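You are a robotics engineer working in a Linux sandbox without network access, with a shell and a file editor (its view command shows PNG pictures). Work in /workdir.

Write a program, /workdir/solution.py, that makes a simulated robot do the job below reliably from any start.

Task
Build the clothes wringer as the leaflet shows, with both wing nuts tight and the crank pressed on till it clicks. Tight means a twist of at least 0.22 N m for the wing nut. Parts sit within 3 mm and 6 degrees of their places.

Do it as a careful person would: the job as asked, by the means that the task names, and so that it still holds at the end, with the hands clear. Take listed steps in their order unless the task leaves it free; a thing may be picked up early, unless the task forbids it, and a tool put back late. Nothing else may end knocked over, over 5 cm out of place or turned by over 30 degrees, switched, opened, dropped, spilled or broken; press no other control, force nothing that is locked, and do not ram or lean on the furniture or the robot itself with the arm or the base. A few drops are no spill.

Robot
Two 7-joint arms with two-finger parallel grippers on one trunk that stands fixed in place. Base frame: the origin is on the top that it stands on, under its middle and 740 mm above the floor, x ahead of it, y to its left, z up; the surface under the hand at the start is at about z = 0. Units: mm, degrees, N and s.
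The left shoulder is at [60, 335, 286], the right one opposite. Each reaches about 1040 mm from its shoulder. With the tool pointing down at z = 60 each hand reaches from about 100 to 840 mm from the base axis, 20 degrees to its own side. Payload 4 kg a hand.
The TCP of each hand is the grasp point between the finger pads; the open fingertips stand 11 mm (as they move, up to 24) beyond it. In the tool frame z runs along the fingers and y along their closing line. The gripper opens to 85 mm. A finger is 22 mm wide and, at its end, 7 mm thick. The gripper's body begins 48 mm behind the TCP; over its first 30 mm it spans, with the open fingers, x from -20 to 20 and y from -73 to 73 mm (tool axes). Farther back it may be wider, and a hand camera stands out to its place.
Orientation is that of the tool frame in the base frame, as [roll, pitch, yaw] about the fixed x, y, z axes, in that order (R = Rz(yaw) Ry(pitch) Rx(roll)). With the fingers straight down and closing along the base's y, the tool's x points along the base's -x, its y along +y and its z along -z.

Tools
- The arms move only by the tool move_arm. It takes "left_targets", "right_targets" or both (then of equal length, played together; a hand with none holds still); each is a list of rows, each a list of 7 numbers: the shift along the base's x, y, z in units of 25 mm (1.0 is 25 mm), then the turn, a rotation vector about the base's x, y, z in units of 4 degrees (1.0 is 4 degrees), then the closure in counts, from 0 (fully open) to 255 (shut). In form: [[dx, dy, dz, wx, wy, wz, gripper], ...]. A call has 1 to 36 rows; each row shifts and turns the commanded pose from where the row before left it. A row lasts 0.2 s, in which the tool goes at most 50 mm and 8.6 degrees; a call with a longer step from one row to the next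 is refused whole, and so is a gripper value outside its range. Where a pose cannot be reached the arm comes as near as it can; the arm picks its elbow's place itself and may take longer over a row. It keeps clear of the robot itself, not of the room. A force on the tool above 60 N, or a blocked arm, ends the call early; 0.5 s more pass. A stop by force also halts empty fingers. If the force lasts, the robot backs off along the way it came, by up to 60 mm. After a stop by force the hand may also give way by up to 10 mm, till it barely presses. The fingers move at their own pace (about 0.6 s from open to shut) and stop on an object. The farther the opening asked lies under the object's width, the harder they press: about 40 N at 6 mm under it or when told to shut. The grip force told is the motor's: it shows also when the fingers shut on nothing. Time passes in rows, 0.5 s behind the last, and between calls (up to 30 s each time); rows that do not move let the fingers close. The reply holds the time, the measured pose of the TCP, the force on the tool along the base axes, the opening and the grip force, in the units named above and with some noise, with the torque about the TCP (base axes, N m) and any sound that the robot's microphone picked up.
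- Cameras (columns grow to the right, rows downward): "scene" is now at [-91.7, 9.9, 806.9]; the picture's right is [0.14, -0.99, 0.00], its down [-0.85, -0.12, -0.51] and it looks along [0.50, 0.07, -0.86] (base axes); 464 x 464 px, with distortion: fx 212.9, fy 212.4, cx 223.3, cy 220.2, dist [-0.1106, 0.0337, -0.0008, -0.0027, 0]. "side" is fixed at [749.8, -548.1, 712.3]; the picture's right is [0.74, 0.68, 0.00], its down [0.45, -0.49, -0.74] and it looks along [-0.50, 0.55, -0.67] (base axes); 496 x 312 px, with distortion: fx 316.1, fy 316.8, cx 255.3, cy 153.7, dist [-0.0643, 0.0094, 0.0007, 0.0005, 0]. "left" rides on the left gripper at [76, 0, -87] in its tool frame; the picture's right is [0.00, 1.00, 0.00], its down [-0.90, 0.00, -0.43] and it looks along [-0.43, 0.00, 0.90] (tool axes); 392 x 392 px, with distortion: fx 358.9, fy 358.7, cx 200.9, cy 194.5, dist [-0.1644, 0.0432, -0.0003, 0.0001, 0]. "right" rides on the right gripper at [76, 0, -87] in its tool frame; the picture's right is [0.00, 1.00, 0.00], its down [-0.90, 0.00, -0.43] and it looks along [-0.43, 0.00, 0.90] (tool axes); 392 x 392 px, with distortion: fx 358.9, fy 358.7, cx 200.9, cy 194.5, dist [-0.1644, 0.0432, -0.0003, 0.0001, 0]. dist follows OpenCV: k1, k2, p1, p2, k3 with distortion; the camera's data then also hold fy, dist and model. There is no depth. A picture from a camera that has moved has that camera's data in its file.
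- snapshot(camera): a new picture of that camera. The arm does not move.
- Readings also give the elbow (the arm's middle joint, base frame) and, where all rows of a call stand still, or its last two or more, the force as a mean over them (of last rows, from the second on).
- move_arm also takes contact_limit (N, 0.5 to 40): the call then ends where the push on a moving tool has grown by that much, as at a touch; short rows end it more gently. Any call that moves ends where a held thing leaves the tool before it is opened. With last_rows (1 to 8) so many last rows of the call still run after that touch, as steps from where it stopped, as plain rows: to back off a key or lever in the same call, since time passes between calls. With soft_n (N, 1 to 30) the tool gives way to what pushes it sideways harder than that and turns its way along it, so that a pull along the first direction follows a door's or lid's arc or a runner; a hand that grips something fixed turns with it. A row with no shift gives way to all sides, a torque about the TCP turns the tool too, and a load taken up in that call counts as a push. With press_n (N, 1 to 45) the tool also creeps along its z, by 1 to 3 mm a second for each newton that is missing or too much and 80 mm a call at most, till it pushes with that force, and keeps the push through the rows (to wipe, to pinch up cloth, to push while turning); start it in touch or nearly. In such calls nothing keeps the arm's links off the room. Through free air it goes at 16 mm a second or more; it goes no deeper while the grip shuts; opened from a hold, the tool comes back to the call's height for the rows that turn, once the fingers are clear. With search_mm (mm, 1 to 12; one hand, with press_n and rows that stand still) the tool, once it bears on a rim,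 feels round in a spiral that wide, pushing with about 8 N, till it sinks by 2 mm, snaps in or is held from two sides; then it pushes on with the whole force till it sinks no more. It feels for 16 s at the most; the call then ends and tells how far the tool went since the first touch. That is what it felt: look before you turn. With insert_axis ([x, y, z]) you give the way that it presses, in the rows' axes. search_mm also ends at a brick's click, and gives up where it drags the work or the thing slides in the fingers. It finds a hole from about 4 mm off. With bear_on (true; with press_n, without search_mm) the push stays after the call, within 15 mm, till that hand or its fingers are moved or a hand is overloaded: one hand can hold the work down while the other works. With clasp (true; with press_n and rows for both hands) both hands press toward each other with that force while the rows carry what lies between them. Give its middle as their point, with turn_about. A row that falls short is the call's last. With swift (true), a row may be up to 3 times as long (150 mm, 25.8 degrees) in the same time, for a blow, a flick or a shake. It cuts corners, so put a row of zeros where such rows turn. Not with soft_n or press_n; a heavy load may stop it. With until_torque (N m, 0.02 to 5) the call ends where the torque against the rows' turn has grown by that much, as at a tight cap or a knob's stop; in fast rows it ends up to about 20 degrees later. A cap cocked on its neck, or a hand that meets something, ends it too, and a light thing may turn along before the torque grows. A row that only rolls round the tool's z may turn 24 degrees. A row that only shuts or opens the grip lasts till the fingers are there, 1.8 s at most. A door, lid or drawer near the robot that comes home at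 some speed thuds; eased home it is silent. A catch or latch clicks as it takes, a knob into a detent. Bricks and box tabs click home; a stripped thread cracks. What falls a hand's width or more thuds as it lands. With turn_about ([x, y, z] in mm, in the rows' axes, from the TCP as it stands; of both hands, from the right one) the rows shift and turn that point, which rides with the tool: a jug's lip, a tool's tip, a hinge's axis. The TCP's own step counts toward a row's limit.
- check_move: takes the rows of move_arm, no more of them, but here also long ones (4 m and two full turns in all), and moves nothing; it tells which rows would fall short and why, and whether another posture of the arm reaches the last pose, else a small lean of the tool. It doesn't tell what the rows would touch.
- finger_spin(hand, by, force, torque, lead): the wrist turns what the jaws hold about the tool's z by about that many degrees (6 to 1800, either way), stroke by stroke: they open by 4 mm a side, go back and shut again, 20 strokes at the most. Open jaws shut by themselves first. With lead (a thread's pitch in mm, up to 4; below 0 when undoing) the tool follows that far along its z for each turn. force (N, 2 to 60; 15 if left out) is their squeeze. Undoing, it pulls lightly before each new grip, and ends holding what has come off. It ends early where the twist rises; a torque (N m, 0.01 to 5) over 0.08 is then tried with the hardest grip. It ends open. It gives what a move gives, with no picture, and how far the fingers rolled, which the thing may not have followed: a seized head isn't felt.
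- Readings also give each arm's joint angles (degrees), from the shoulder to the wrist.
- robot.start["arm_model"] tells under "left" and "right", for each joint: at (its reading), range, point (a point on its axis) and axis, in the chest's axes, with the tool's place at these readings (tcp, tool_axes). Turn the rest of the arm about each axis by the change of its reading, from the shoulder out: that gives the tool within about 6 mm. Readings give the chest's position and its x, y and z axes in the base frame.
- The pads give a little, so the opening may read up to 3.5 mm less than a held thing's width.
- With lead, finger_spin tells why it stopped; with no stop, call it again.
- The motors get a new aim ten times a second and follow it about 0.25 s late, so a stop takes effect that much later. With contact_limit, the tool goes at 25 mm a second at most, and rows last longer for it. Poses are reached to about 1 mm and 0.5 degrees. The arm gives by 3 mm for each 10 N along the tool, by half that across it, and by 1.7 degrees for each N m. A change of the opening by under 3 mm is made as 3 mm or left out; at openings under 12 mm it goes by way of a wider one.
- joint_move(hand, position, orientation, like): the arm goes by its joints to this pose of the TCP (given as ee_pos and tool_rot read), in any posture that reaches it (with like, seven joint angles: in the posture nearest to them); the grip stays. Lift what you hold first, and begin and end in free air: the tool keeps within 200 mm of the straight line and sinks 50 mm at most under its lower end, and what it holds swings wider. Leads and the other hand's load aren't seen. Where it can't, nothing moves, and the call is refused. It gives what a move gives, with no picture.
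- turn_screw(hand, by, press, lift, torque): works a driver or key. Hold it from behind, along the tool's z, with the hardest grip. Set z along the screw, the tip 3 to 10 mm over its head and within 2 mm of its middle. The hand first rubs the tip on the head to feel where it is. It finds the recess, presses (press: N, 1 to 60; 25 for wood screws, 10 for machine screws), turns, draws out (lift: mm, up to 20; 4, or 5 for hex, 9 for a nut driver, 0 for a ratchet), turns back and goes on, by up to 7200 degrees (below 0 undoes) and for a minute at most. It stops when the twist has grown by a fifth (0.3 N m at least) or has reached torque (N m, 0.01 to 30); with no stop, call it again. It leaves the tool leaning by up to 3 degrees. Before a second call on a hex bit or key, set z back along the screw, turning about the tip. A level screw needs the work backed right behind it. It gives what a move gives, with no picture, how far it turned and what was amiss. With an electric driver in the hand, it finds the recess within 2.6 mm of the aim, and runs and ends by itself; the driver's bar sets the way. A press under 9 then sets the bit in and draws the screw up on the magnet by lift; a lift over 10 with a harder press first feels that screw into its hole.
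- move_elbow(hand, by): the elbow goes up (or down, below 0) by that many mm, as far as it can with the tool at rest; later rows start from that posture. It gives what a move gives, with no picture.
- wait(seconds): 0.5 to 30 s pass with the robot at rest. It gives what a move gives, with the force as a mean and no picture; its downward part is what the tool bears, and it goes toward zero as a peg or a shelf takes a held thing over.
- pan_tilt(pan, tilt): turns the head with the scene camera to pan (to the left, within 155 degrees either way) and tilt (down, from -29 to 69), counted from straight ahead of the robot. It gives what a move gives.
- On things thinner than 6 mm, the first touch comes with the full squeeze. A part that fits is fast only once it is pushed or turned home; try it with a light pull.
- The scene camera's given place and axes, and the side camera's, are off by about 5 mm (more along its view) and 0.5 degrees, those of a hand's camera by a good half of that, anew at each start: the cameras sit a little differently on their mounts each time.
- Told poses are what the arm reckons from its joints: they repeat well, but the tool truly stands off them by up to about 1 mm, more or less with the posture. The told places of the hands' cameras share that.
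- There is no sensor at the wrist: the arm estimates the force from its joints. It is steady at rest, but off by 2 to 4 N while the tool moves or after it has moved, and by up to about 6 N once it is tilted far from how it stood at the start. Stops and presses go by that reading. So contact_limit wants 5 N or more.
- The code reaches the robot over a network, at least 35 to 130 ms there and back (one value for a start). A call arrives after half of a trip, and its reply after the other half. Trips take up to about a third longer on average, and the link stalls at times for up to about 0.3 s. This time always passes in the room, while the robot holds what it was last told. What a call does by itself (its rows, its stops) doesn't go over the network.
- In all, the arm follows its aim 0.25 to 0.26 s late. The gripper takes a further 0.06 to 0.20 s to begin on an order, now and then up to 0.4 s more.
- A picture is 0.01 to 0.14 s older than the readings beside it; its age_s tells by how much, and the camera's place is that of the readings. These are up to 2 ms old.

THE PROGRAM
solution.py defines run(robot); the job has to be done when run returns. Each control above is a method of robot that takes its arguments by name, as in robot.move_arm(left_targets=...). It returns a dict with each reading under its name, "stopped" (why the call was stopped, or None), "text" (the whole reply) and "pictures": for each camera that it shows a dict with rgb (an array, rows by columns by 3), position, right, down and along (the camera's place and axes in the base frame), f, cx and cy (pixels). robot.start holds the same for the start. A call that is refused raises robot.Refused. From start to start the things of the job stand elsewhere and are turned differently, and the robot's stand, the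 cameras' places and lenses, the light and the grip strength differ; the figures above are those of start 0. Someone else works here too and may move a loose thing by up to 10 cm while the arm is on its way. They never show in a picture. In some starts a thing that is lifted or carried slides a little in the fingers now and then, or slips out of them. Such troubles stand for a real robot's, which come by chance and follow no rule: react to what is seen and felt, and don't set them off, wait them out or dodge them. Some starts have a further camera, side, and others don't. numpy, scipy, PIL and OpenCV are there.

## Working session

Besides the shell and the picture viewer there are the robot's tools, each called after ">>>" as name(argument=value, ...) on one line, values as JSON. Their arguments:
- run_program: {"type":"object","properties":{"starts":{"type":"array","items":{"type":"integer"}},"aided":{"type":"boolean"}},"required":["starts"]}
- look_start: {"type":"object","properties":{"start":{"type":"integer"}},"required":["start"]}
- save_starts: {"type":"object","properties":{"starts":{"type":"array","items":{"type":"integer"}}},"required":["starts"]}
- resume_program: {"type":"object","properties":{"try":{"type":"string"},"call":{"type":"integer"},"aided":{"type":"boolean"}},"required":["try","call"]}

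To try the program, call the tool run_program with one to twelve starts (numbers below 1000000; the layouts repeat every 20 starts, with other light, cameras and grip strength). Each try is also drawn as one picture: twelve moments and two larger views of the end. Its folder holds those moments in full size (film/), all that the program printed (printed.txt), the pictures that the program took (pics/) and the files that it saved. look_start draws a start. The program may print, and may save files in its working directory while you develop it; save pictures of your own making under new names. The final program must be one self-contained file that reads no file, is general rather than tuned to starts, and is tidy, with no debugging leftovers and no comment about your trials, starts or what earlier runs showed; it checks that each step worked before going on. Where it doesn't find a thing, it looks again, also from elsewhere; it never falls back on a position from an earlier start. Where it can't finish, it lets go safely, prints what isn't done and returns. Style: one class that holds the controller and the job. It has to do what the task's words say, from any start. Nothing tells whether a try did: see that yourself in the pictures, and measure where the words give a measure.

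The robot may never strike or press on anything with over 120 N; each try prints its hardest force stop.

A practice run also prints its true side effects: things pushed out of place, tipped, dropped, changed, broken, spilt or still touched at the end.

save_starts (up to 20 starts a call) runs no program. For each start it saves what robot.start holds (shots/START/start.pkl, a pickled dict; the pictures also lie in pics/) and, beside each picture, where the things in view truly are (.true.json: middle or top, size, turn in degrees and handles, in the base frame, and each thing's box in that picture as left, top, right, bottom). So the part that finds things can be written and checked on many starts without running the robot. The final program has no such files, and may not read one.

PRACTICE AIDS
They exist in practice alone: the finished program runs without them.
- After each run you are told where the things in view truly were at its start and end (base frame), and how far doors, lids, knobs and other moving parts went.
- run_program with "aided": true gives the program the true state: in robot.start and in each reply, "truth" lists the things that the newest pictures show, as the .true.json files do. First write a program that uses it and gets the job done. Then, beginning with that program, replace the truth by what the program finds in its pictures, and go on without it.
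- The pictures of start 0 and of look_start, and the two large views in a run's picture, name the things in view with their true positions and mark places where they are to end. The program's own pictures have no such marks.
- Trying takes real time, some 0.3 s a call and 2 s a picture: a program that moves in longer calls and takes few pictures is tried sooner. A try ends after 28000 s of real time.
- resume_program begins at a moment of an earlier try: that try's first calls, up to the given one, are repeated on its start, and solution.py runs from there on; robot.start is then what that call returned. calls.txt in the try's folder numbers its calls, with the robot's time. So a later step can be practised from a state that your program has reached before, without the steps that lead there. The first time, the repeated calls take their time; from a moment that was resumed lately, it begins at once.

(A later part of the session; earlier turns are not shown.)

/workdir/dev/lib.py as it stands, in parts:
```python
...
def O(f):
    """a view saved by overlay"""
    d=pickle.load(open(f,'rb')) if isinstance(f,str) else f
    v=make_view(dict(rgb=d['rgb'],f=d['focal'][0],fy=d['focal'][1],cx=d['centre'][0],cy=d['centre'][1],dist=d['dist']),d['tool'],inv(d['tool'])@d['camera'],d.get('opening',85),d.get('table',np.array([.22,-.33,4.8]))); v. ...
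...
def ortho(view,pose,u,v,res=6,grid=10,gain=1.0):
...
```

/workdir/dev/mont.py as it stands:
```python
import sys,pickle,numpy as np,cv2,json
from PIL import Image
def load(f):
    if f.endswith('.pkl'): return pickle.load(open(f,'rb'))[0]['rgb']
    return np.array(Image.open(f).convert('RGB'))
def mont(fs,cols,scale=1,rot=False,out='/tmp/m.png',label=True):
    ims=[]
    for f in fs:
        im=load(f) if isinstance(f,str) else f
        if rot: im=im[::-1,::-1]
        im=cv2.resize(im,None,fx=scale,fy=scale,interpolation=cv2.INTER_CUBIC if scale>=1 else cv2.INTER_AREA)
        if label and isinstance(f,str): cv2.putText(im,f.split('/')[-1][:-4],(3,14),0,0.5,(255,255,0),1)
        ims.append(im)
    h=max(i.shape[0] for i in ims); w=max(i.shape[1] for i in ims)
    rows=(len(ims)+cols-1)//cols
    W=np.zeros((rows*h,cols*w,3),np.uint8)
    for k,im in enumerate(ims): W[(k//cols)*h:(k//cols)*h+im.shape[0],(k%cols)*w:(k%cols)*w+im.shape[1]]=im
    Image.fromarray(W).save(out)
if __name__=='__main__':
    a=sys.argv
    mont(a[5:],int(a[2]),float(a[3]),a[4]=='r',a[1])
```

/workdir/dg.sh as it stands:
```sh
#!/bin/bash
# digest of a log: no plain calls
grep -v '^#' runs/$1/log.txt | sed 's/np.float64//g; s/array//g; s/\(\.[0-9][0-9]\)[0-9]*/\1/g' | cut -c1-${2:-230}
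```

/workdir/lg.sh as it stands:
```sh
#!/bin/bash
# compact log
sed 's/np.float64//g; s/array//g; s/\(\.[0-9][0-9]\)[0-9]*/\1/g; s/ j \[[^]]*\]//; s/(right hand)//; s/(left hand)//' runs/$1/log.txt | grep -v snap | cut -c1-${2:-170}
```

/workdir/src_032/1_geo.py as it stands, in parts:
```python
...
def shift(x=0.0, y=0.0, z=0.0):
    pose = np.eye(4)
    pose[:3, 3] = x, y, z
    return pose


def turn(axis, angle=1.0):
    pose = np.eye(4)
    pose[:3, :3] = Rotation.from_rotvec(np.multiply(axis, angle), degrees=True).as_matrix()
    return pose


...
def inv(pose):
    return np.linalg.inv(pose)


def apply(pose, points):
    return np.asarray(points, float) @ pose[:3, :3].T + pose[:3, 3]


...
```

```bash
cd /workdir; ./lg.sh 034_start87 210 | grep -v "move_elbow" | head -90
```

```text
==== KEEP crank 757
#758 t1586/2 3 r [396.7 -65.2 290.1] [-179.9 0.1 56.1] F [-0.6 1.6 -2. ] T [-0.21 -0.3 -0.01] o 85.2 0.0
#759 t1590/4 13 r [229.8 -66.4 290. ] [179.8 -25. 120. ] F [-0.6 1.9 -3.3] T [-0.13 -0.13 0.07] o 85.2 0.1
#761 t1593/7 8 r [230.3 -65.9 118.4] [-179.7 -25.1 119.9] F [0.1 2.4 -1.9] T [-0.19 -0.12 0.13] o 85.2 0.1
#763 t1595/9 8 r [229.3 -66. 290.3] [-179.8 -25.1 120. ] F [0.6 2.5 -2.3] T [-0.29 -0.04 0.08] o 85.2 0.0
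#764 t1598/11 12 r [201.3 -38.4 290.6] [-179.9 -1. -179.5] F [0.9 0.9 -1.7] T [-0.22 -0.01 0.04] o 85.2 0.1
#766 t1601/13 8 r [200.1 -38.3 122.5] [179.8 -1.1 179.8] F [-0.1 1.3 -2.3] T [-0.25 -0.24 -0.06] o 85.2 0.0
#768 t1603/15 8 r [200.9 -38.6 289.9] [179.8 -1.1 179.8] F [-1.1 1.2 -2.6] T [-0.22 -0.35 -0.04] o 85.2 0.1
#769 t1606/17 11 r [229.5 -21.2 289.3] [-168.5 -4. 116.9] F [-1.2 1.4 -2.9] T [-0.23 -0.22 0.19] o 85.2 0.1
#771 t1609/19 8 r [229.6 -21.1 121.7] [-168. -3.4 117. ] F [-0.3 2.3 -1.3] T [-0.37 -0.17 0.09] o 85.2 0.1
inspect crank [203.32 -24.12 16.87] -90 [0.1 0.99 0.11] True [0.76 0.9 845. ] TRUE [228.0, -59.0, 17.0] y0.0 t85 d[-0.1 0.22 -0.66]
plan crank 0.63 right 0.04 ((0.09), 0) 0 lean [-5.59 6.53 0. ] [3.59 -37.83 0. ] w 8 0 -175
#773 t1624/43 10 r [260.5 -36. 112.3] [-174.4 -6.6 179.7] F [-0.9 1.5 -1.9] T [-0.28 -0.19 0.16] o 85.2 0.2
near [-0.56 -0.39 0.47] [202.75 -24.51 17.34] [5.1 82.57 5.38] 0.68 TRUE [228.0, -59.0, 17.0] y0.0 t85 d[-0.53 -0.17 -1.28]
#775 t1625/44 3 r [229.4 -38.1 91.9] [-174.9 -5. 179.7] F [0.7 1.3 -2. ] T [-0.35 0. -0.01] o 85.2 0.0
#776 t1627/46 3 r [229.2 -37.9 91.8] [-174.9 -5.1 179.7] F [0.75 1.12 -1.95] T [-0.32 0.02 -0.01] o 18.8 0.1
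#777 t1628/47 3 r [228.9 -40.9 66.4] [-174.9 -5.5 -179.8] F [-1. 0.4 -0.5] T [-0.07 -0.31 0.08] o 18.8 0.0
near [-0.42 0.57 0.67] [202.33 -23.95 18.01] [3.04 85.25 3.64] 0.72 TRUE [228.0, -59.0, 17.0] y0.0 t85 d[0.02 -0.91 -1.73]
#779 t1632/51 13 r {'contact_limit': 8} [227.7 -42.8 37.5] [-176.9 -3.6 -179.6] F [0.7 0.7 -1.4] T [-0.12 0.02 0.11] o 18.8 0.1
#780 t1633/52 3 r [227.7 -42.7 37.6] [-176.8 -3.5 -179.7] F [0.88 0.82 -1.4 ] T [-0.14 0.08 0.1 ] o 9.2 32.1
held [-1.05 0.4 1.07 1.12 2.13 -0.45] seen [-1.04 0.4 0.91 1.15 2.39 -0.48] 0.82 0.82 TRUE [228.0, -58.0, 17.0] y0.0 t85 d[-0.91 -0.72 -2.34]
#782 t1635/56 5 r [228.2 -43.4 61.8] [-176.9 -3.6 -179.7] F [0.1 3.5 -3.4] T [-0.53 -0.01 0.04] o 9.2 32.8
#783 t1636/58 3 r [227.8 -42.9 91.5] [-176.9 -3.6 -179.6] F [-1.1 2.4 -3.8] T [-0.37 -0.27 0.13] o 9.2 32.6
#784 t1638/61 6 r [263.4 13.3 92.1] [178. 5.4 141.4] F [0.1 1. -3.1] T [-0.2 -0.19 0.08] o 9.2 32.7
#785 t1640/64 9 r [263.5 13.1 290.8] [178. 5.4 141.6] F [-0.3 2.4 -4.1] T [-0.23 -0.2 -0.01] o 9.2 32.5
#786 t1645/71 22 r [391.7 211.1 290.5] [179.3 -36.1 4.8] F [-0.8 1.2 -3.4] T [-0.06 -0.55 -0.24] o 8.8 32.5
#788 t1647/74 2 r [390.9 210. 290.1] [179.2 -36. 4.8] F [0.4 1.7 -3.3] T [-0.08 -0.43 -0.18] o 8.8 31.9
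watch SLID 2.88 0.47 0.78 TRUE [404.0, 225.0, 270.0] y-175.0 t91 d[-0.69 -18.57 -5.94]
frame [-0.46 -0.48 0.03 0. -0. -0.05] [(0.91)]
guide [-0.46 -0.48 0.03 0. -0. -0.05]
#790 t1649/77 4 r [322.1 202.9 292.6] [179.5 -31.3 4.7] F [0. 0.7 -3.8] T [0.02 -0.44 -0.04] o 8.8 32.8
#791 t1656/88 36 r {'contact_limit': 9} [323.1 202.8 116.1] [179.5 -31.3 4.8] F [-0.8 1.4 -3.3] T [-0.13 -0.42 -0.15] o 8.8 32.8
#792 t1659/92 9 r {'contact_limit': 9} [322.9 203.4 77.5] [179.5 -31.3 4.7] F [-0.1 1. -3.9] T [-0.03 -0.51 -0.06] o 8.8 32.9
watch 0.55 0.79 0.84 TRUE [334.0, 218.0, 56.0] y-175.0 t90 d[-0.96 -16.9 -4.86]
frame [-0.3 -0.25 -0.1 0. -0. -0.03] [(0.85), (0.52)]
guide [-0.49 -0.51 -0.09 0. -0. -0.03]
#794 t1660/95 4 r [323.1 199.4 77. ] [179.6 -31.3 4.7] F [1.1 2.3 -4.8] T [-0.17 -0.4 -0.21] o 8.8 32.6
#795 t1664/103 24 r {'contact_limit': 9} [323.5 187.6 77.6] [179.6 -31.2 5.4] F [-1.4 2.6 -4.3] T [-0.11 -0.65 -0.21] o 9.2 33.0 stopped in row 16 : the force on the tool changed by as much as was asked; the co
POKE crank [0. 0.] 15.0
#796 t1666/107 7 r [324.3 197.6 76.9] [179.5 -31.4 4.1] F [-0.5 1.8 -3.4] T [-0.13 -0.51 -0.13] o 9.2 32.8
watch 0.52 0.75 0.82 TRUE [336.0, 212.0, 56.0] y-176.0 t90 d[-1.09 -16.47 -4.69]
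frame [-0.28 -0.34 -0.13 0. -0. -0.04] [(0.87), (0.59)]
guide [-2.27 -0.4 0.01 0. -0. -0.04]
#798 t1668/109 4 r [323.7 192. 77.6] [178.9 -31.9 4.4] F [0.5 0.2 -3.4] T [0.1 -0.35 -0.01] o 9.2 32.5
#799 t1672/121 20 r {'contact_limit': 9} [325.4 171.5 78.6] [179.7 -31.5 5.1] F [1.4 8.7 -2.6] T [-0.15 -0.49 0.03] o 9.2 32.7
POKE crank [0. 0.] 0.44
#800 t1674/126 5 r [325. 171.2 79. ] [179.8 -31.4 5.2] F [1.32 13.03 -3.26] T [-0.21 -0.42 0.02] o 9.2 32.6
#801 t1675/130 5 r [324. 170.4 79.3] [-179.9 -31.3 5.3] F [1.75 16.96 -3.91] T [-0.14 -0.31 0.11] o 9.2 32.7
#802 t1677/135 5 r [323.8 170. 79.2] [-179.6 -31.4 5.4] F [1.78 19.09 -3.53] T [-0.13 -0.35 0.17] o 9.2 33.3
#804 t1681/146 8 r [324.8 169.6 78.8] [-179.4 -31.4 5.2] F [1.2 6.9 -1.3] T [-0.42 -0.48 -0.07] o 9.2 32.6
#805 t1683/149 3 r [324.8 169.6 78.7] [-179.5 -31.4 5.3] F [-0.12 3.06 -2.28] T [-0.23 -0.36 -0.29] o 15.2 0.2
#806 t1684/152 6 r [324.7 167.6 103.3] [-179.4 -31.4 4.8] F [-1.3 2.6 -2.1] T [-0.23 -0.65 -0.25] o 15.2 0.1
#807 t1686/153 8 r [325.1 167.7 259.3] [-179.4 -31.4 4.8] F [-1.4 0.5 -3.6] T [0.03 -0.7 -0.12] o 15.2 0.0
#808 t1688/155 3 r [324.8 168.1 259.3] [-179.4 -31.4 4.8] F [-1.26 0.83 -3.57] T [-0.02 -0.69 -0.15] o 85.2 0.0
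#809 t1690/156 3 r [325.2 167.5 289.2] [-179.4 -31.4 4.8] F [-1. 0.3 -3.8] T [0.01 -0.64 -0.02] o 85.2 0.2
#810 t1692/159 12 r [340.7 142.4 290. ] [179.6 -24.9 59.7] F [-1.4 2.3 -1.9] T [-0.27 -0.39 -0.19] o 85.2 0.0
#812 t1695/161 4 r [340. 142.6 236.2] [-179.6 -25. 59.8] F [-0.3 1. -2.8] T [-0.03 -0.16 -0.04] o 85.2 0.1
#814 t1697/163 7 r [257.9 129.6 284.7] [153.3 -25.1 101.3] F [0.8 1. -1. ] T [-0.01 -0.22 -0.04] o 85.2 0.1
#816 t1700/166 9 r [333.4 215.8 232.4] [166.6 -4.9 63.3] F [-0.5 1.6 -3.1] T [-0.18 -0.31 -0.08] o 85.2 0.0
SEATED crank 3 True 3.3 [-3.27 -0.66 0.01 52.3 -0.25 -0.69] [0.77 0.91] TRUE [338.0, 186.0, 58.0] y-175.0 t90 d[0.28 -15.76 -3.47]
#818 t1710/182 3 r [333.4 215.8 232.3] [166.5 -5. 63.3] F [-0.42 1.86 -3.34] T [-0.23 -0.33 -0.08] o 35.6 0.1
#819 t1712/184 4 r [333.1 215.4 290.6] [166.6 -5. 63.4] F [-0.7 1.2 -2.7] T [-0.1 -0.31 -0.02] o 35.6 0.1
#820 t1714/186 7 r [314.6 204.7 290.6] [-179.9 0. 95.4] F [-0.4 1.8 -2.5] T [-0.19 -0.25 0.04] o 35.6 0.0
#822 t1717/188 10 r [315.2 205.1 87.6] [-179.9 0. 95.4] F [0. 1.6 -2.3] T [-0.21 -0.16 -0.03] o 35.6 0.1
#823 t1720/191 11 r {'contact_limit': 9} [315.6 204.9 62.7] [-179.9 0. 95.4] F [0. 2.6 -2.8] T [-0.36 -0.2 0.08] o 35.6 0.1
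#824 t1721/193 3 r [315.6 205. 62.5] [179.5 0.1 95.4] F [-1.04 2.71 -3.48] T [-0.34 -0.34 0.01] o 24.0 18.0
#825 t1725/206 18 r [347.9 209.4 39.8] [-179.7 0.5 95.4] F [-7.8 -0.6 -2.8] T [-0.48 -0.6 -0.01] o 23.6 16.8
#826 t1727/209 3 r [347.8 209.4 39.6] [-179.7 0.6 95.5] F [-2.91 2.87 -2.65] T [-0.47 -0.52 0.03] o 34.8 0.0
#827 t1729/211 7 r [352.1 212.4 70. ] [-179.8 0. 95.5] F [-1.5 1.6 -2.7] T [-0.2 -0.4 0.07] o 34.8 0.0
#828 t1731/213 9 r [352.1 211.5 260.6] [-179.8 0. 95.5] F [0. -0.1 -2.2] T [0.06 -0.13 0.13] o 34.8 0.0
#829 t1733/214 3 r [351.8 211.4 260.6] [179.8 0.1 95.5] F [-1.31 0.73 -2.17] T [-0.1 -0.43 0.03] o 85.2 0.1
#830 t1735/216 9 r [340.1 142.7 235.9] [-180. -25.2 59.9] F [-2.1 2.2 -2. ] T [-0.18 -0.44 -0.14] o 85.2 0.1
#832 t1738/218 7 r [258.5 128.8 284.2] [153.5 -24.8 101.4] F [-1. 2.6 -1.9] T [-0.17 -0.4 -0.33] o 85.2 0.1
#834 t1740/221 9 r [333.4 215.7 232.2] [166.1 -4.8 63.8] F [-0.2 1.8 -2.7] T [-0.21 -0.32 -0.05] o 85.2 0.2
SEATED crank 3 True 2.2 [-1.87 -1.03 0.54 6.72 -0.33 0.25] [0.81 0.91] TRUE [354.0, 188.0, 49.0] y-175.0 t90 d[-0.89 -25.14 -21.38]
#836 t1750/237 3 r [333.5 215.7 232.4] [166.1 -4.9 63.4] F [-0.44 1.37 -3.18] T [-0.15 -0.46 -0.1 ] o 35.6 0.1
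#837 t1751/238 4 r [332.2 215.2 290. ] [166.2 -4.9 63.4] F [-2.7 1.4 -2.8] T [-0.19 -0.66 -0.07] o 35.6 0.0
#838 t1753/239 7 r [346.9 208.6 289.7] [180. 0.1 95.5] F [-2.1 1.6 -1.5] T [-0.23 -0.46 0.11] o 35.6 0.1
#840 t1757/242 10 r [347. 208.9 70.4] [-180. -0.2 95.4] F [-1.3 0.4 -2.9] T [-0.08 -0.44 0.06] o 35.6 0.2
#841 t1760/245 12 r {'contact_limit': 9} [346.9 208.7 44.9] [-180. -0.2 95.4] F [-1.1 1.5 -1.6] T [-0.22 -0.33 0.05] o 35.6 0.1
#842 t1761/248 3 r [347.3 208.8 45.1] [179.9 -0.2 95.4] F [-0.86 1.57 -1.71] T [-0.2 -0.36 0.03] o 23.6 18.8
#843 t1763/253 6 r [349.2 209.4 44.6] [-180. 0.4 95.4] F [-3. -5.4 0.1] T [-0.21 -0.11 0.04] o 24.0 18.6
#844 t1765/256 3 r [349.1 209.4 44.6] [-179.9 0.4 95.5] F [0.25 0.76 -2.18] T [-0.17 -0.03 0.02] o 35.2 0.0
#845 t1766/258 6 r [351.9 211.7 70.1] [-179.9 -0.1 95.5] F [-1.7 1.4 -3. ] T [-0.15 -0.49 0.01] o 35.2 0.1
#846 t1769/260 9 r [351.7 211.7 259.8] [-179.9 -0.1 95.5] F [-0.6 3.4 -1.3] T [-0.44 -0.33 0.01] o 35.2 0.0
#847 t1770/261 3 r [351.8 211.7 259.6] [-179.9 -0.1 95.5] F [-0.72 3.24 -1.46] T [-0.44 -0.35 0. ] o 85.2 0.1
#848 t1773/263 9 r [340.7 142.1 236.3] [-179.7 -24.9 59.8] F [-0.2 2.9 -1.1] T [-0.34 -0.22 -0.13] o 85.2 0.0
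#850 t1775/266 7 r [257.7 130.2 284.4] [153.5 -25. 101.3] F [0.2 2.6 -0.9] T [-0.13 -0.18 -0.21] o 85.2 0.1
#852 t1777/269 9 r [333.1 216.4 232.5] [166.1 -4.8 63.4] F [-1.1 0.3 -3.4] T [0.03 -0.47 0.04] o 85.2 0.1
SEATED crank 3 True 2.6 [-2.17 -1.46 -0.04 6.35 -1.14 0.62] [0.76 0.91] TRUE [354.0, 188.0, 49.0] y-175.0 t90 d[-1.07 -24.78 -20.91]
```

```bash
cd /workdir; ./dg.sh 034_start87 200 | tail -60; ls runs/034_start87 | head -60
```

```text
POKE crank [0. 0.] 15.0
watch 0.52 0.75 0.82 TRUE [336.0, 212.0, 56.0] y-176.0 t90 d[-1.09 -16.47 -4.69]
frame [-0.28 -0.34 -0.13 0. -0. -0.04] [(0.87), (0.59)]
guide [-2.27 -0.4 0.01 0. -0. -0.04]
POKE crank [0. 0.] 0.44
SEATED crank 3 True 3.3 [-3.27 -0.66 0.01 52.3 -0.25 -0.69] [0.77 0.91] TRUE [338.0, 186.0, 58.0] y-175.0 t90 d[0.28 -15.76 -3.47]
SEATED crank 3 True 2.2 [-1.87 -1.03 0.54 6.72 -0.33 0.25] [0.81 0.91] TRUE [354.0, 188.0, 49.0] y-175.0 t90 d[-0.89 -25.14 -21.38]
SEATED crank 3 True 2.6 [-2.17 -1.46 -0.04 6.35 -1.14 0.62] [0.76 0.91] TRUE [354.0, 188.0, 49.0] y-175.0 t90 d[-1.07 -24.78 -20.91]
SEATED crank 3 True 2.7 [-2.23 -1.49 0.35 5.84 -1.24 1.13] [0.77 0.91] TRUE [354.0, 188.0, 49.0] y-175.0 t90 d[-1.43 -24.27 -21.46]
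TROUBLE crank it does not turn down
unsure ['crank'] [('wringer crank', [228.0, -58.0, 17.0], 0.0, 85), ('wringer crank', [404.0, 225.0, 270.0], -175.0, 91), ('wringer crank', [334.0, 218.0, 56.0], -175.0, 90), ('wringer crank', [336.0,
found crank [476.78 -339.66 46.64] -1 [0.09 0.99 0.05] 0.87
SEATED crank 3 True 2.4 [-1.58 -1.08 1.4 6.36 -0.05 -0.34] [0.74 0.91] TRUE [354.0, 188.0, 49.0] y-175.0 t90 d[-0.89 -25.08 -22.57]
SEATED crank 3 True 2.4 [-1.84 -1.46 0.65 6.71 -0.85 -0.45] [0.73 0.91] TRUE [354.0, 188.0, 49.0] y-175.0 t90 d[-0.9 -24.71 -21.73]
SEATED crank 3 True 2.5 [-1.87 -1.2 1.24 5.87 -1.19 0.69] [0.76 0.91] TRUE [354.0, 188.0, 49.0] y-175.0 t90 d[-1.49 -24.87 -22.67]
SEATED crank 3 True 2.1 [-1.63 -1.2 0.53 5.43 -1.07 0.51] [0.72 0.9 ] TRUE [354.0, 188.0, 49.0] y-175.0 t90 d[-1.53 -24.41 -22.05]
TROUBLE crank it does not turn down
unsure ['crank'] [('wringer crank', [228.0, -58.0, 17.0], 0.0, 85), ('wringer crank', [404.0, 225.0, 270.0], -175.0, 91), ('wringer crank', [334.0, 218.0, 56.0], -175.0, 90), ('wringer crank', [336.0,
found crank [476.78 -339.66 46.64] -1 [0.09 0.99 0.05] 0.87
SEATED crank 3 True 1.9 [-1.6 -1.03 0.28 5.9 -0.57 -0.56] [0.76 0.91] TRUE [354.0, 188.0, 49.0] y-175.0 t90 d[-1.15 -25.03 -21.64]
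SEATED crank 3 True 2.1 [-1.39 -1.51 -0.45 5.86 -0.51 -0.04] [0.75 0.9 ] TRUE [354.0, 189.0, 49.0] y-175.0 t90 d[-0.31 -24.59 -20.95]
SEATED crank 3 True 1.9 [-1.35 -1.33 -0.08 6.04 -0.44 -0.6 ] [0.74 0.88] TRUE [354.0, 189.0, 49.0] y-175.0 t90 d[-0.12 -24.72 -21.22]
SEATED crank 3 True 1.7 [-1.26 -1.13 0.17 6.12 -0.42 -0.9 ] [0.73 0.89] TRUE [354.0, 189.0, 49.0] y-175.0 t90 d[-0.34 -24.93 -21.47]
TROUBLE crank it does not turn down
unsure ['crank'] [('wringer crank', [228.0, -58.0, 17.0], 0.0, 85), ('wringer crank', [404.0, 225.0, 270.0], -175.0, 91), ('wringer crank', [334.0, 218.0, 56.0], -175.0, 90), ('wringer crank', [336.0,
found crank [476.78 -339.66 46.64] -1 [0.09 0.99 0.05] 0.87
SEATED crank 3 True 1.7 [-1.2 -1.24 0.04 5.43 -0.48 0.16] [0.79 0.88] TRUE [354.0, 189.0, 49.0] y-175.0 t90 d[-0.63 -24.69 -21.58]
SEATED crank 3 True 1.5 [-1.13 -0.91 -0.49 5.94 -0.57 -0.67] [0.78 0.89] TRUE [354.0, 189.0, 49.0] y-175.0 t90 d[-0.28 -25.25 -20.74]
SEATED crank 3 True 2.2 [-0.95 -1.84 0.65 5.6 -0.47 0.97] [0.8 0.9] TRUE [354.0, 189.0, 49.0] y-175.0 t90 d[-1.45 -24.2 -22.2 ]
SEATED crank 3 True 1.7 [-0.82 -1.28 0.71 5.47 -0.31 0.46] [0.79 0.91] TRUE [354.0, 189.0, 49.0] y-175.0 t90 d[-1.11 -24.54 -22.14]
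TROUBLE crank it does not turn down
unsure ['crank'] [('wringer crank', [228.0, -58.0, 17.0], 0.0, 85), ('wringer crank', [404.0, 225.0, 270.0], -175.0, 91), ('wringer crank', [334.0, 218.0, 56.0], -175.0, 90), ('wringer crank', [336.0,
found crank [476.78 -339.66 46.64] -1 [0.09 0.99 0.05] 0.87
SEATED crank 3 True 2.0 [-1.14 -1.22 1.16 5.49 -0.19 0.23] [0.77 0.91] TRUE [354.0, 189.0, 49.0] y-175.0 t90 d[-0.7 -24.55 -22.44]
SEATED crank 3 True 2.0 [-1.35 -1.18 0.82 5.98 -0.96 -0.47] [0.8 0.92] TRUE [354.0, 189.0, 49.0] y-175.0 t90 d[-0.5 -24.91 -21.95]
SEATED crank 3 True 1.7 [-1.04 -1.04 0.79 5.69 -0.48 -0.25] [0.78 0.92] TRUE [354.0, 189.0, 49.0] y-175.0 t90 d[-0.59 -24.94 -22.11]
SEATED crank 3 True 1.5 [-1.07 -0.85 0.57 5.51 -0.95 -0.09] [0.77 0.92] TRUE [354.0, 189.0, 49.0] y-175.0 t90 d[-0.97 -25.05 -21.94]
TROUBLE crank it does not turn down
unsure ['crank'] [('wringer crank', [228.0, -58.0, 17.0], 0.0, 85), ('wringer crank', [404.0, 225.0, 270.0], -175.0, 91), ('wringer crank', [334.0, 218.0, 56.0], -175.0, 90), ('wringer crank', [336.0,
found crank [476.78 -339.66 46.64] -1 [0.09 0.99 0.05] 0.87
SEATED crank 3 True 1.8 [-0.37 -1.6 0.72 6.48 -0.25 -0.37] [0.74 0.89] TRUE [354.0, 189.0, 49.0] y-175.0 t90 d[-1.04 -24.75 -21.94]
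SEATED crank 3 True 1.4 [-0.79 -1.14 0.02 5.53 -0.9 0.03] [0.72 0.88] TRUE [354.0, 189.0, 49.0] y-175.0 t90 d[-1.24 -24.56 -21.5 ]
SEATED crank 3 True 1.7 [-0.79 -1.5 0.23 5.96 -0.89 -0.09] [0.73 0.9 ] TRUE [354.0, 189.0, 49.0] y-175.0 t90 d[-1.18 -24.64 -21.62]
SEATED crank 3 True 1.7 [-0.73 -1.5 0.36 6.31 -0.61 -0.66] [0.71 0.88] TRUE [354.0, 189.0, 49.0] y-175.0 t90 d[-0.97 -24.67 -21.6 ]
TROUBLE crank it does not turn down
unsure ['crank'] [('wringer crank', [228.0, -58.0, 17.0], 0.0, 85), ('wringer crank', [404.0, 225.0, 270.0], -175.0, 91), ('wringer crank', [334.0, 218.0, 56.0], -175.0, 90), ('wringer crank', [336.0,
found crank [476.78 -339.66 46.64] -1 [0.09 0.99 0.05] 0.87
SEATED crank 3 True 1.8 [-0.02 -1.74 0.48 5.67 -0.16 0.37] [0.73 0.9 ] TRUE [354.0, 189.0, 49.0] y-175.0 t90 d[-1.67 -24.13 -22.05]
SEATED crank 3 True 2.2 [-0.91 -1.51 -1.3 4.68 -1.23 1.25] [0.75 0.9 ] TRUE [354.0, 189.0, 49.0] y-175.0 t90 d[-1.62 -23.86 -20.61]
SEATED crank 3 True 1.5 [-0.25 -1.49 -0.02 5.85 -0.32 -0.1 ] [0.76 0.9 ] TRUE [354.0, 189.0, 49.0] y-175.0 t90 d[-1.42 -24.28 -21.46]
SEATED crank 3 True 1.6 [-0.4 -1.45 -0.48 6.12 -0.76 -0.2 ] [0.76 0.89] TRUE [354.0, 189.0, 49.0] y-175.0 t90 d[-1.29 -24.56 -20.83]
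TROUBLE crank it does not turn down
unsure ['crank'] [('wringer crank', [228.0, -58.0, 17.0], 0.0, 85), ('wringer crank', [404.0, 225.0, 270.0], -175.0, 91), ('wringer crank', [334.0, 218.0, 56.0], -175.0, 90), ('wringer crank', [336.0,
found crank [476.78 -339.66 46.64] -1 [0.09 0.99 0.05] 0.87
SEATED crank 3 True 1.6 [-0.72 -0.8 1.13 6.13 -0.54 -0.82] [0.77 0.91] TRUE [354.0, 190.0, 49.0] y-175.0 t90 d[-0.16 -25.45 -21.89]
SEATED crank 3 True 2.0 [-1. -1.4 1.05 5.59 -0.76 0.3 ] [0.74 0.93] TRUE [354.0, 190.0, 49.0] y-175.0 t90 d[-0.42 -24.71 -21.99]
SEATED crank 3 True 1.7 [-0.66 -1.46 0.57 5.46 -0.4 0.53] [0.76 0.92] TRUE [354.0, 190.0, 49.0] y-175.0 t90 d[-0.62 -24.5 -21.71]
SEATED crank 3 True 1.6 [-0.97 -1.18 0.44 6.04 -0.74 -0.46] [0.77 0.91] TRUE [354.0, 190.0, 49.0] y-175.0 t90 d[-0.05 -25.06 -21.22]
TROUBLE crank it does not turn down
END 3309.0
calls.txt
film
film.png
log.txt
o1029_survey0.jpg
o1029_survey0.pkl
o1029_survey1.jpg
o1029_survey1.pkl
o1029_survey2.jpg
o1029_survey2.pkl
o1029_survey3.jpg
o1029_survey3.pkl
o1029_survey4.jpg
o1029_survey4.pkl
o1041_seated.jpg
o1041_seated.mv
o1059_seated.jpg
o1059_seated.mv
o1077_seated.jpg
o1077_seated.mv
o1095_seated.jpg
o1095_seated.mv
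o1135_survey0.jpg
o1135_survey0.pkl
o1135_survey1.jpg
o1135_survey1.pkl
o1135_survey2.jpg
o1135_survey2.pkl
o1135_survey3.jpg
o1135_survey3.pkl
o1135_survey4.jpg
o1135_survey4.pkl
o1150_seated.jpg
o1150_seated.mv
o1171_seated.jpg
o1171_seated.mv
o1192_seated.jpg
o1192_seated.mv
o1213_seated.jpg
o1213_seated.mv
o1253_survey0.jpg
o1253_survey0.pkl
o1253_survey1.jpg
o1253_survey1.pkl
o1253_survey2.jpg
o1253_survey2.pkl
o1253_survey3.jpg
o1253_survey3.pkl
o1253_survey4.jpg
o1253_survey4.pkl
o1265_seated.jpg
o1265_seated.mv
o1283_seated.jpg
o1283_seated.mv
o1301_seated.jpg
o1301_seated.mv
o1319_seated.jpg
o1319_seated.mv
o1359_survey0.jpg
o1359_survey0.pkl
```

```bash
cd /workdir; sed -i 's/| grep -v snap |/| grep -v " snap [lr]" |/' lg.sh; grep -E "^#(799|80[0-5]) " runs/034_start87/log.txt | cut -c1-330; tail -3 runs/034_start87/log.txt | cut -c1-120; sed -n '798,806p' runs/034_start87/calls.txt | cut -c1-400; ls -l --time-style=full-iso runs/034_start87/{log.txt,state_757.pkl,film.png,solution.py}
```

```text
#799 t1672/121 20 r {'contact_limit': 9} [325.4 171.5 78.6] [179.7 -31.5 5.1] F [1.4 8.7 -2.6] T [-0.15 -0.49 0.03] o 9.2 32.7 j [88 46 16 95 34 35 -99]
#800 t1674/126 5 r [325. 171.2 79. ] [179.8 -31.4 5.2] F [1.32 13.03 -3.26] T [-0.21 -0.42 0.02] o 9.2 32.6 j [88 45 16 96 34 35 -99]
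#801 t1675/130 5 r [324. 170.4 79.3] [-179.9 -31.3 5.3] F [1.75 16.96 -3.91] T [-0.14 -0.31 0.11] o 9.2 32.7 j [88 45 16 96 34 34 -99]
#802 t1677/135 5 r [323.8 170. 79.2] [-179.6 -31.4 5.4] F [1.78 19.09 -3.53] T [-0.13 -0.35 0.17] o 9.2 33.3 j [88 45 16 97 34 34 -100]
#803 t1679/140 5 r [324.7 169.2 79. ] [-179.3 -31.3 5.4] F [3.81 24.6 -6.29] T [-0.24 -0.33 0.16] o 9.2 32.3 j [88 45 16 97 34 33 -100] ['heard: snap']
#804 t1681/146 8 r [324.8 169.6 78.8] [-179.4 -31.4 5.2] F [1.2 6.9 -1.3] T [-0.42 -0.48 -0.07] o 9.2 32.6 j [88 45 16 97 34 33 -100]
#805 t1683/149 3 r [324.8 169.6 78.7] [-179.5 -31.4 5.3] F [-0.12 3.06 -2.28] T [-0.23 -0.36 -0.29] o 15.2 0.2 j [88 45 16 97 34 33 -100]
#1694 t3308/1958 move_elbow r {'by': 300} [298.9 -519.2 360.4] [-180. 0. 90.2] F [-1.1 3. -1.2] T [-0.38 -0.26 -0.02] o 
#1695 t3309/1959 2 r [300.1 -520.4 360.1] [-180. 0. 89.7] F [-1.4 3.5 -2.4] T [-0.46 -0.35 -0.05] o 85.2 0.1 j [13 -3 49
END 3309.0
798 1667.7 s move_arm
799 1672.2 s move_arm
800 1673.8 s move_arm
801 1675.3 s move_arm
802 1676.9 s move_arm
803 1678.6 s move_arm
804 1680.8 s move_arm
805 1682.6 s move_arm
806 1684.3 s move_arm
-rw-r--r-- 1 agent agent 1062629 1970-01-01 00:00:00.000000000 +0000 runs/034_start87/film.png
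-rw-r--r-- 1 agent agent  121175 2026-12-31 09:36:06.218777036 +0000 runs/034_start87/log.txt
-rw-r--r-- 1 agent agent   87661 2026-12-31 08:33:59.881220144 +0000 runs/034_start87/solution.py
-rw-r--r-- 1 agent agent  925982 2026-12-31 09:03:28.060971972 +0000 runs/034_start87/state_757.pkl
```

```bash
cd /workdir; ls runs/034_start87/*.jpg | grep -E "o(7|8[01])[0-9]{1,2}_" | grep -v survey; python3 dev/mont.py pics/a.png 3 0.7 n runs/034_start87/o778_near.jpg runs/034_start87/o781_held.jpg runs/034_start87/o789_aim.jpg runs/034_start87/o793_aim.jpg runs/034_start87/o797_aim.jpg
```

```text
runs/034_start87/o772_inspect.jpg
runs/034_start87/o774_near.jpg
runs/034_start87/o778_near.jpg
runs/034_start87/o781_held.jpg
runs/034_start87/o789_aim.jpg
runs/034_start87/o793_aim.jpg
runs/034_start87/o797_aim.jpg
runs/034_start87/o817_seated.jpg
```

View /workdir/pics/a.png

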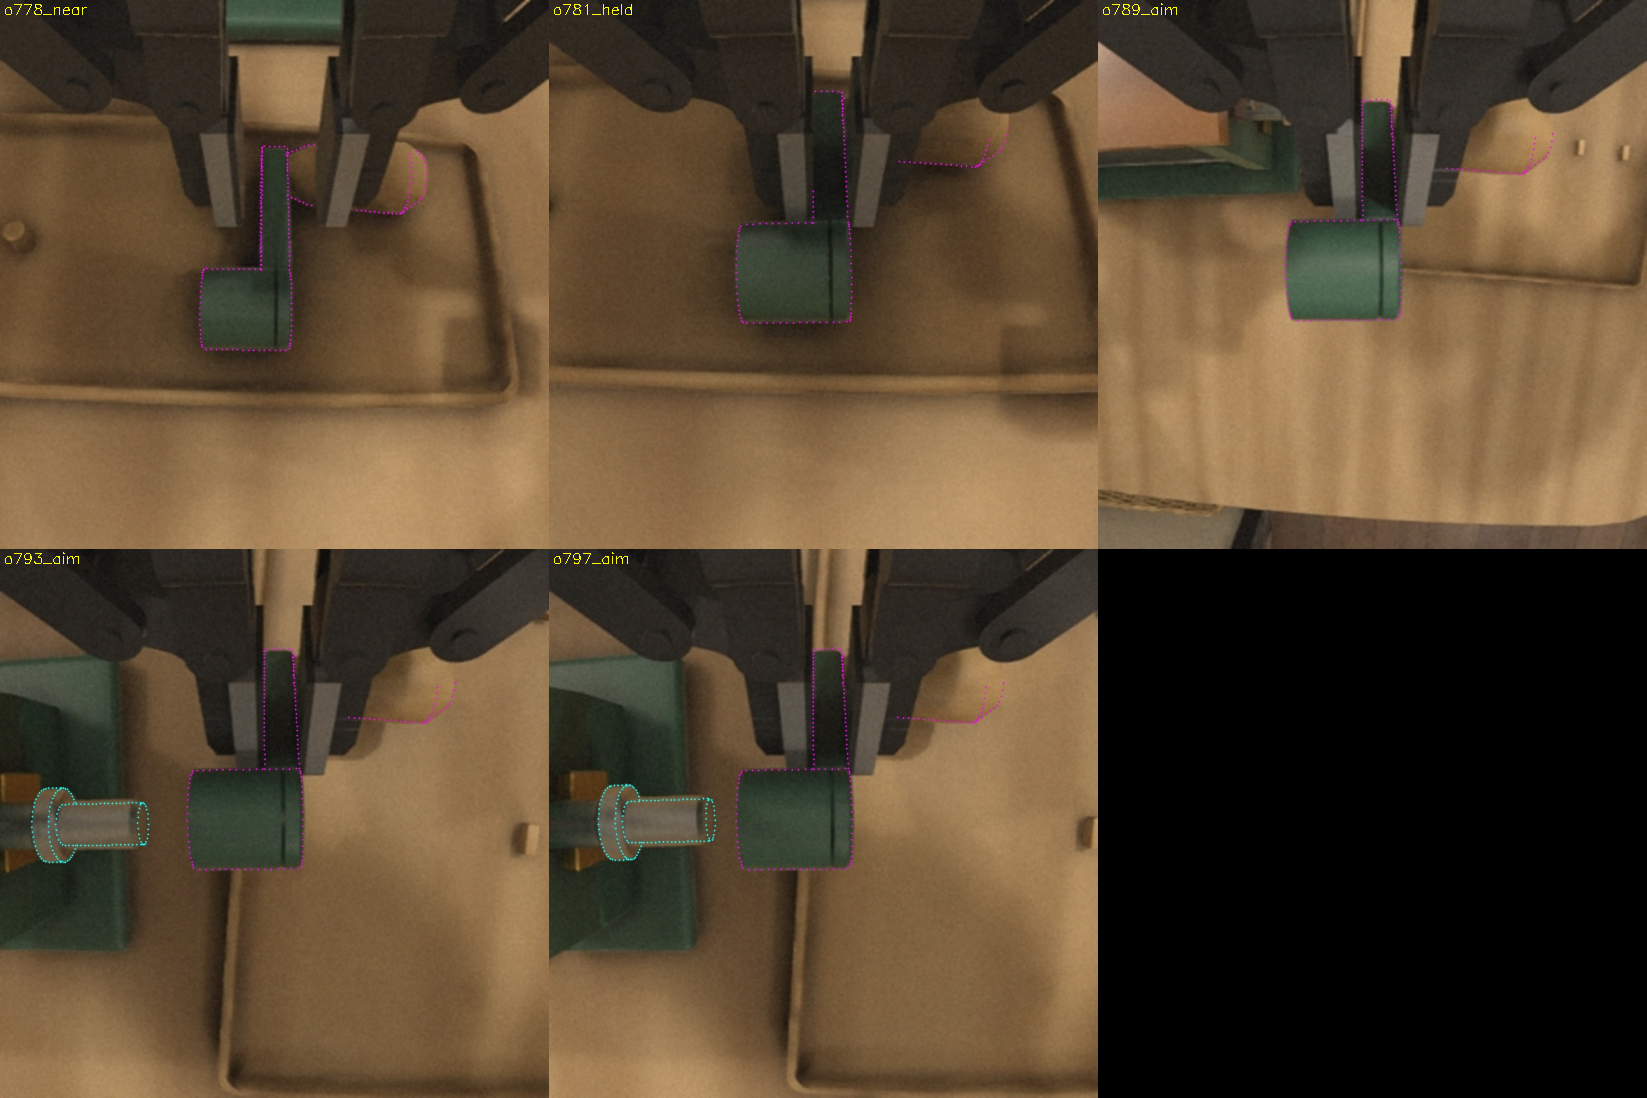

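```bash
cd /workdir; cat > dev/t7.py <<'E'
exec(open('/workdir/dev/lib.py').read())
v=O('/workdir/runs/034_start87/o793_aim.pkl'); crank,sp=v.poses[:2]
def facing(P,v,at):
    eye=apply(inv(P),v.camera[:3,3]); a=np.degrees(np.arctan2(-eye[1],eye[2])); print(eye,a); return P@turn(X,a)
a=ortho(v,facing(sp,v,0),(110,160),(-16,16),res=16,grid=5,gain=1.8)
b=ortho(v,facing(crank,v,0),(-10,40),(-16,16),res=16,grid=5,gain=2.5)
v2=O('/workdir/runs/034_start87/o778_near.pkl'); c=v2.poses[0]
P=c@turn(X,-90)@shift(z=6.5)
if P[2,2]<0: P=c@turn(X,90)@shift(z=6.5)
d=ortho(v2,P,(-10,90),(-62,62),res=8,grid=5,gain=2.5)
l=np.vstack([a,b]); d=cv2.resize(d,(800,l.shape[0])) if d.shape[0]!=l.shape[0] else d
cv2.imwrite('/workdir/pics/a.png',np.hstack([l,d])[:,:,::-1])
E
python3 dev/t7.py
```

```text
[176.66  11.56 117.27] -5.628951652000815
[18.32 98.91 63.87] -57.146317953511556
```

View /workdir/pics/a.png

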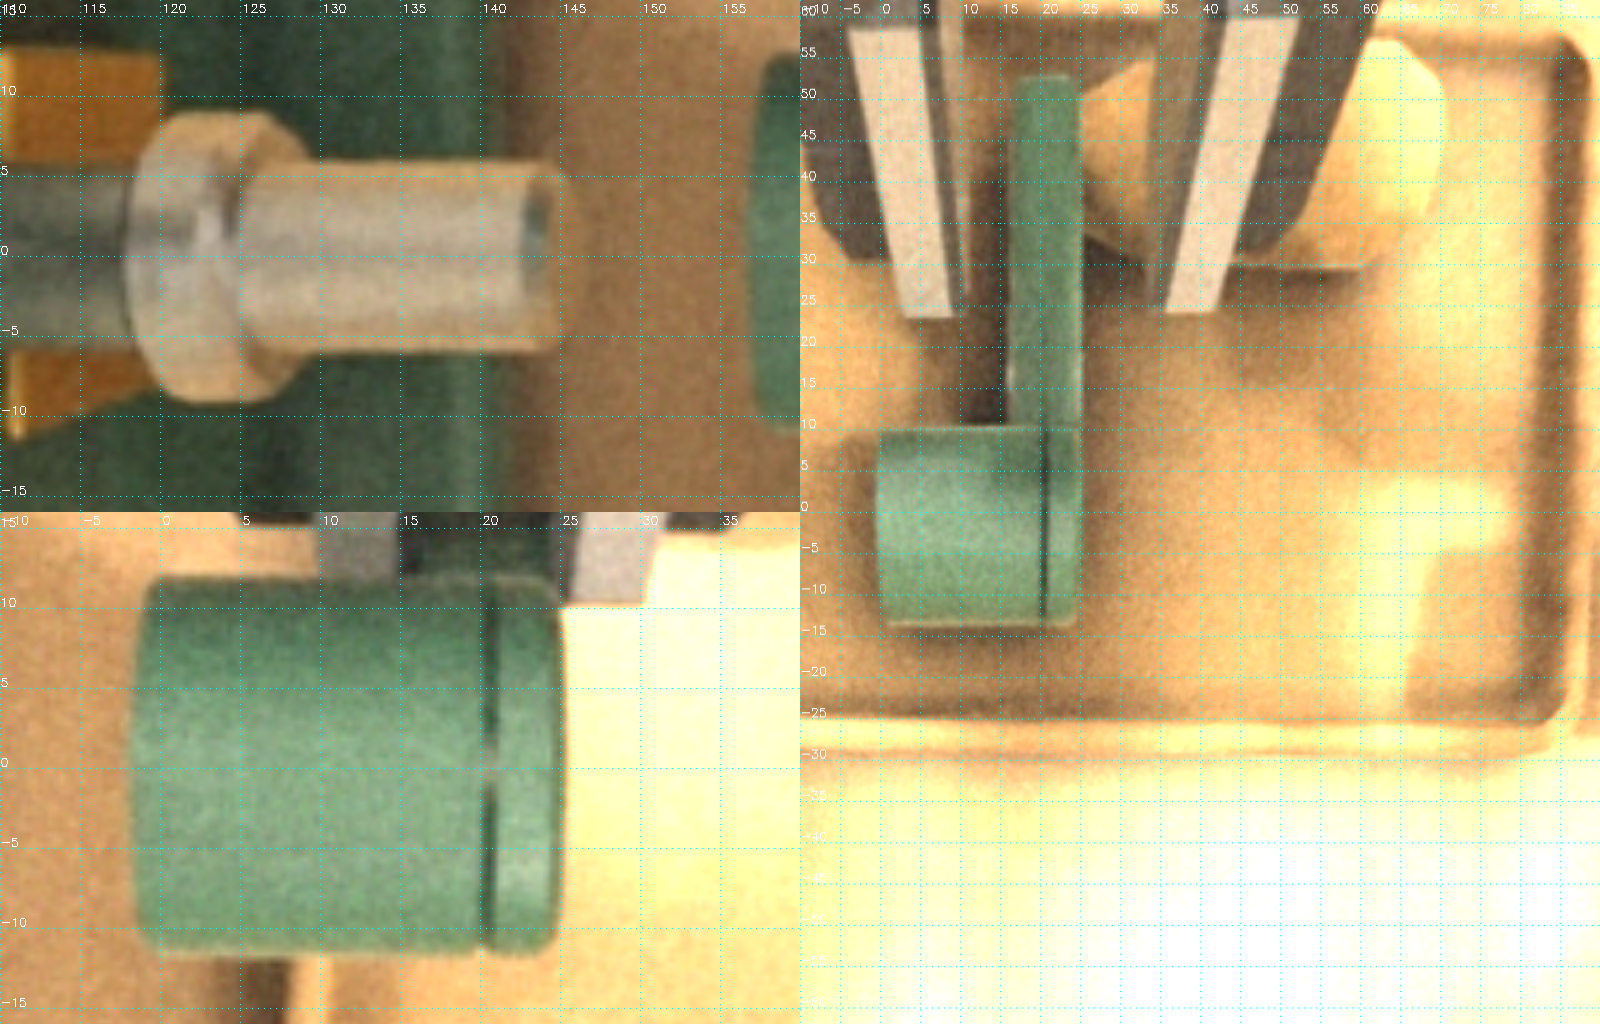

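```bash
cd /workdir; grep -n "def fitdims" -A28 dev/tools.py; cat dev/mv.py | head -30
```

```text
31:def fitdims(fn,dims,free,scene,x0,slack,iters=(4,3,2,2,2),spacing=2.5):
32-    """joint fit of shape dimensions and scene numbers; scene(numbers,shape) as for fit"""
33-    from scipy.spatial import cKDTree
34-    x=np.array(x0,float); dims=dict(dims); slack=np.array(slack,float)
35-    for reach in iters:
36-        sol=fn(**dims); sh=make_shape(sol,spacing); V=np.vstack(sol)
37-        marks=[]
38-        for view,cam,s,pose,oth in scene(x,sh):
39-            view.camera=cam; pts,px,nn=seen_edges(view,s,pose,oth)
40-            if len(pts)==0: marks.append((pts,px,nn,np.zeros(0),None)); continue
41-            off,w=nearest_edges(view,px,nn,reach)
42-            W=None
43-            if s is sh:
44-                W=np.zeros((len(pts),len(V))); idx=cKDTree(sh.point).query(pts)[1]
45-                st=np.cumsum([0]+[len(a) for a in sol])
46-                for k,(p,t) in enumerate(zip(pts,sh.tangent[idx])):
47-                    d=V-p; al=d@t; on=norm(d-al[:,None]*t)<1e-4
48-                    for a,b in zip(st[:-1],st[1:]):
49-                        ii=np.arange(a,b)[on[a:b]]
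50-                        if len(ii)>=2 and al[ii].min()<0<al[ii].max():
51-                            i0=ii[al[ii].argmin()]; i1=ii[al[ii].argmax()]; f=-al[i0]/(al[i1]-al[i0]); W[k,i0]=1-f; W[k,i1]=f; break
52-                w=w*(W.sum(1)>0.5)
53-            marks.append((pts,px+off[:,None]*nn,nn,w,W))
54-        def res(z):
55-            d=dict(dims); d.update({k:dims[k]+z[len(x)+i] for i,k in enumerate(free)})
56-            dV=np.vstack(fn(**d))-V
57-            return np.concatenate([((project(view,apply(pose,pts+(W@dV if W is not None else 0)),cam)-f)*nn).sum(1) for (view,cam,_,pose,_),(pts,f,nn,w,W) in zip(scene(z[:len(x)],sh),marks)])
58-        z=np.r_[x,np.zeros(len(free))]; sl=np.r_[slack,np.full(len(free),2.0)]
59-        w=np.concatenate([m[3] for m in marks]); r=res(z); J=np.stack([(res(z+0.01*u)-r)/0.01 for u in np.eye(len(z))],1); st=np.zeros(len(z))
exec(open('/workdir/dev/lib.py').read())
STEPS_=STEPS
def MV(f):
    d=pickle.load(open(f,'rb')); d=SimpleNamespace(**d); d.views=[O(v) for v in d.views]
    d.others=[(FRAME,d.frame)]+[(s.part,d.frame@s.seat) for s in STEPS[:d.nbuilt]]
    d.fix=ROBOT+[(LEAFLET,p) for p in d.fixtures]
    ts=[t for t in d.truth or [] if t['name'].replace('wringer ','')==d.name]
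    d.t=min(ts,key=lambda t:norm(np.array(t['centre'])-d.near)) if ts else None
    d.floors=FLOORS if (abs(apply(inv(d.frame),d.near)[:2])<(150,80)).all() else FLOORS[:2]
    return d
def hits_img(view,part,pose,others=(),scale=4,crop=None):
    im=cv2.resize(view.rgb.clip(0,255).astype(np.uint8),None,fx=scale,fy=scale,interpolation=cv2.INTER_CUBIC)
    _,px,nn=seen_edges(view,part,pose,others); h=edge_hits(view,part,pose,others)
    for q,k in zip(px,h): cv2.circle(im,tuple(int(round(x)) for x in (q+0.5)*scale-0.5),1,(0,255,0) if k else (255,0,0),-1)
    if crop: im=cv2.getRectSubPix(im,crop,tuple(np.round((px.min(0)+px.max(0))/2*scale)))
    return im[::-1,::-1].copy()
def save(f,ims,axis=0): cv2.imwrite(f,np.concatenate(ims,axis)[:,:,::-1])
```

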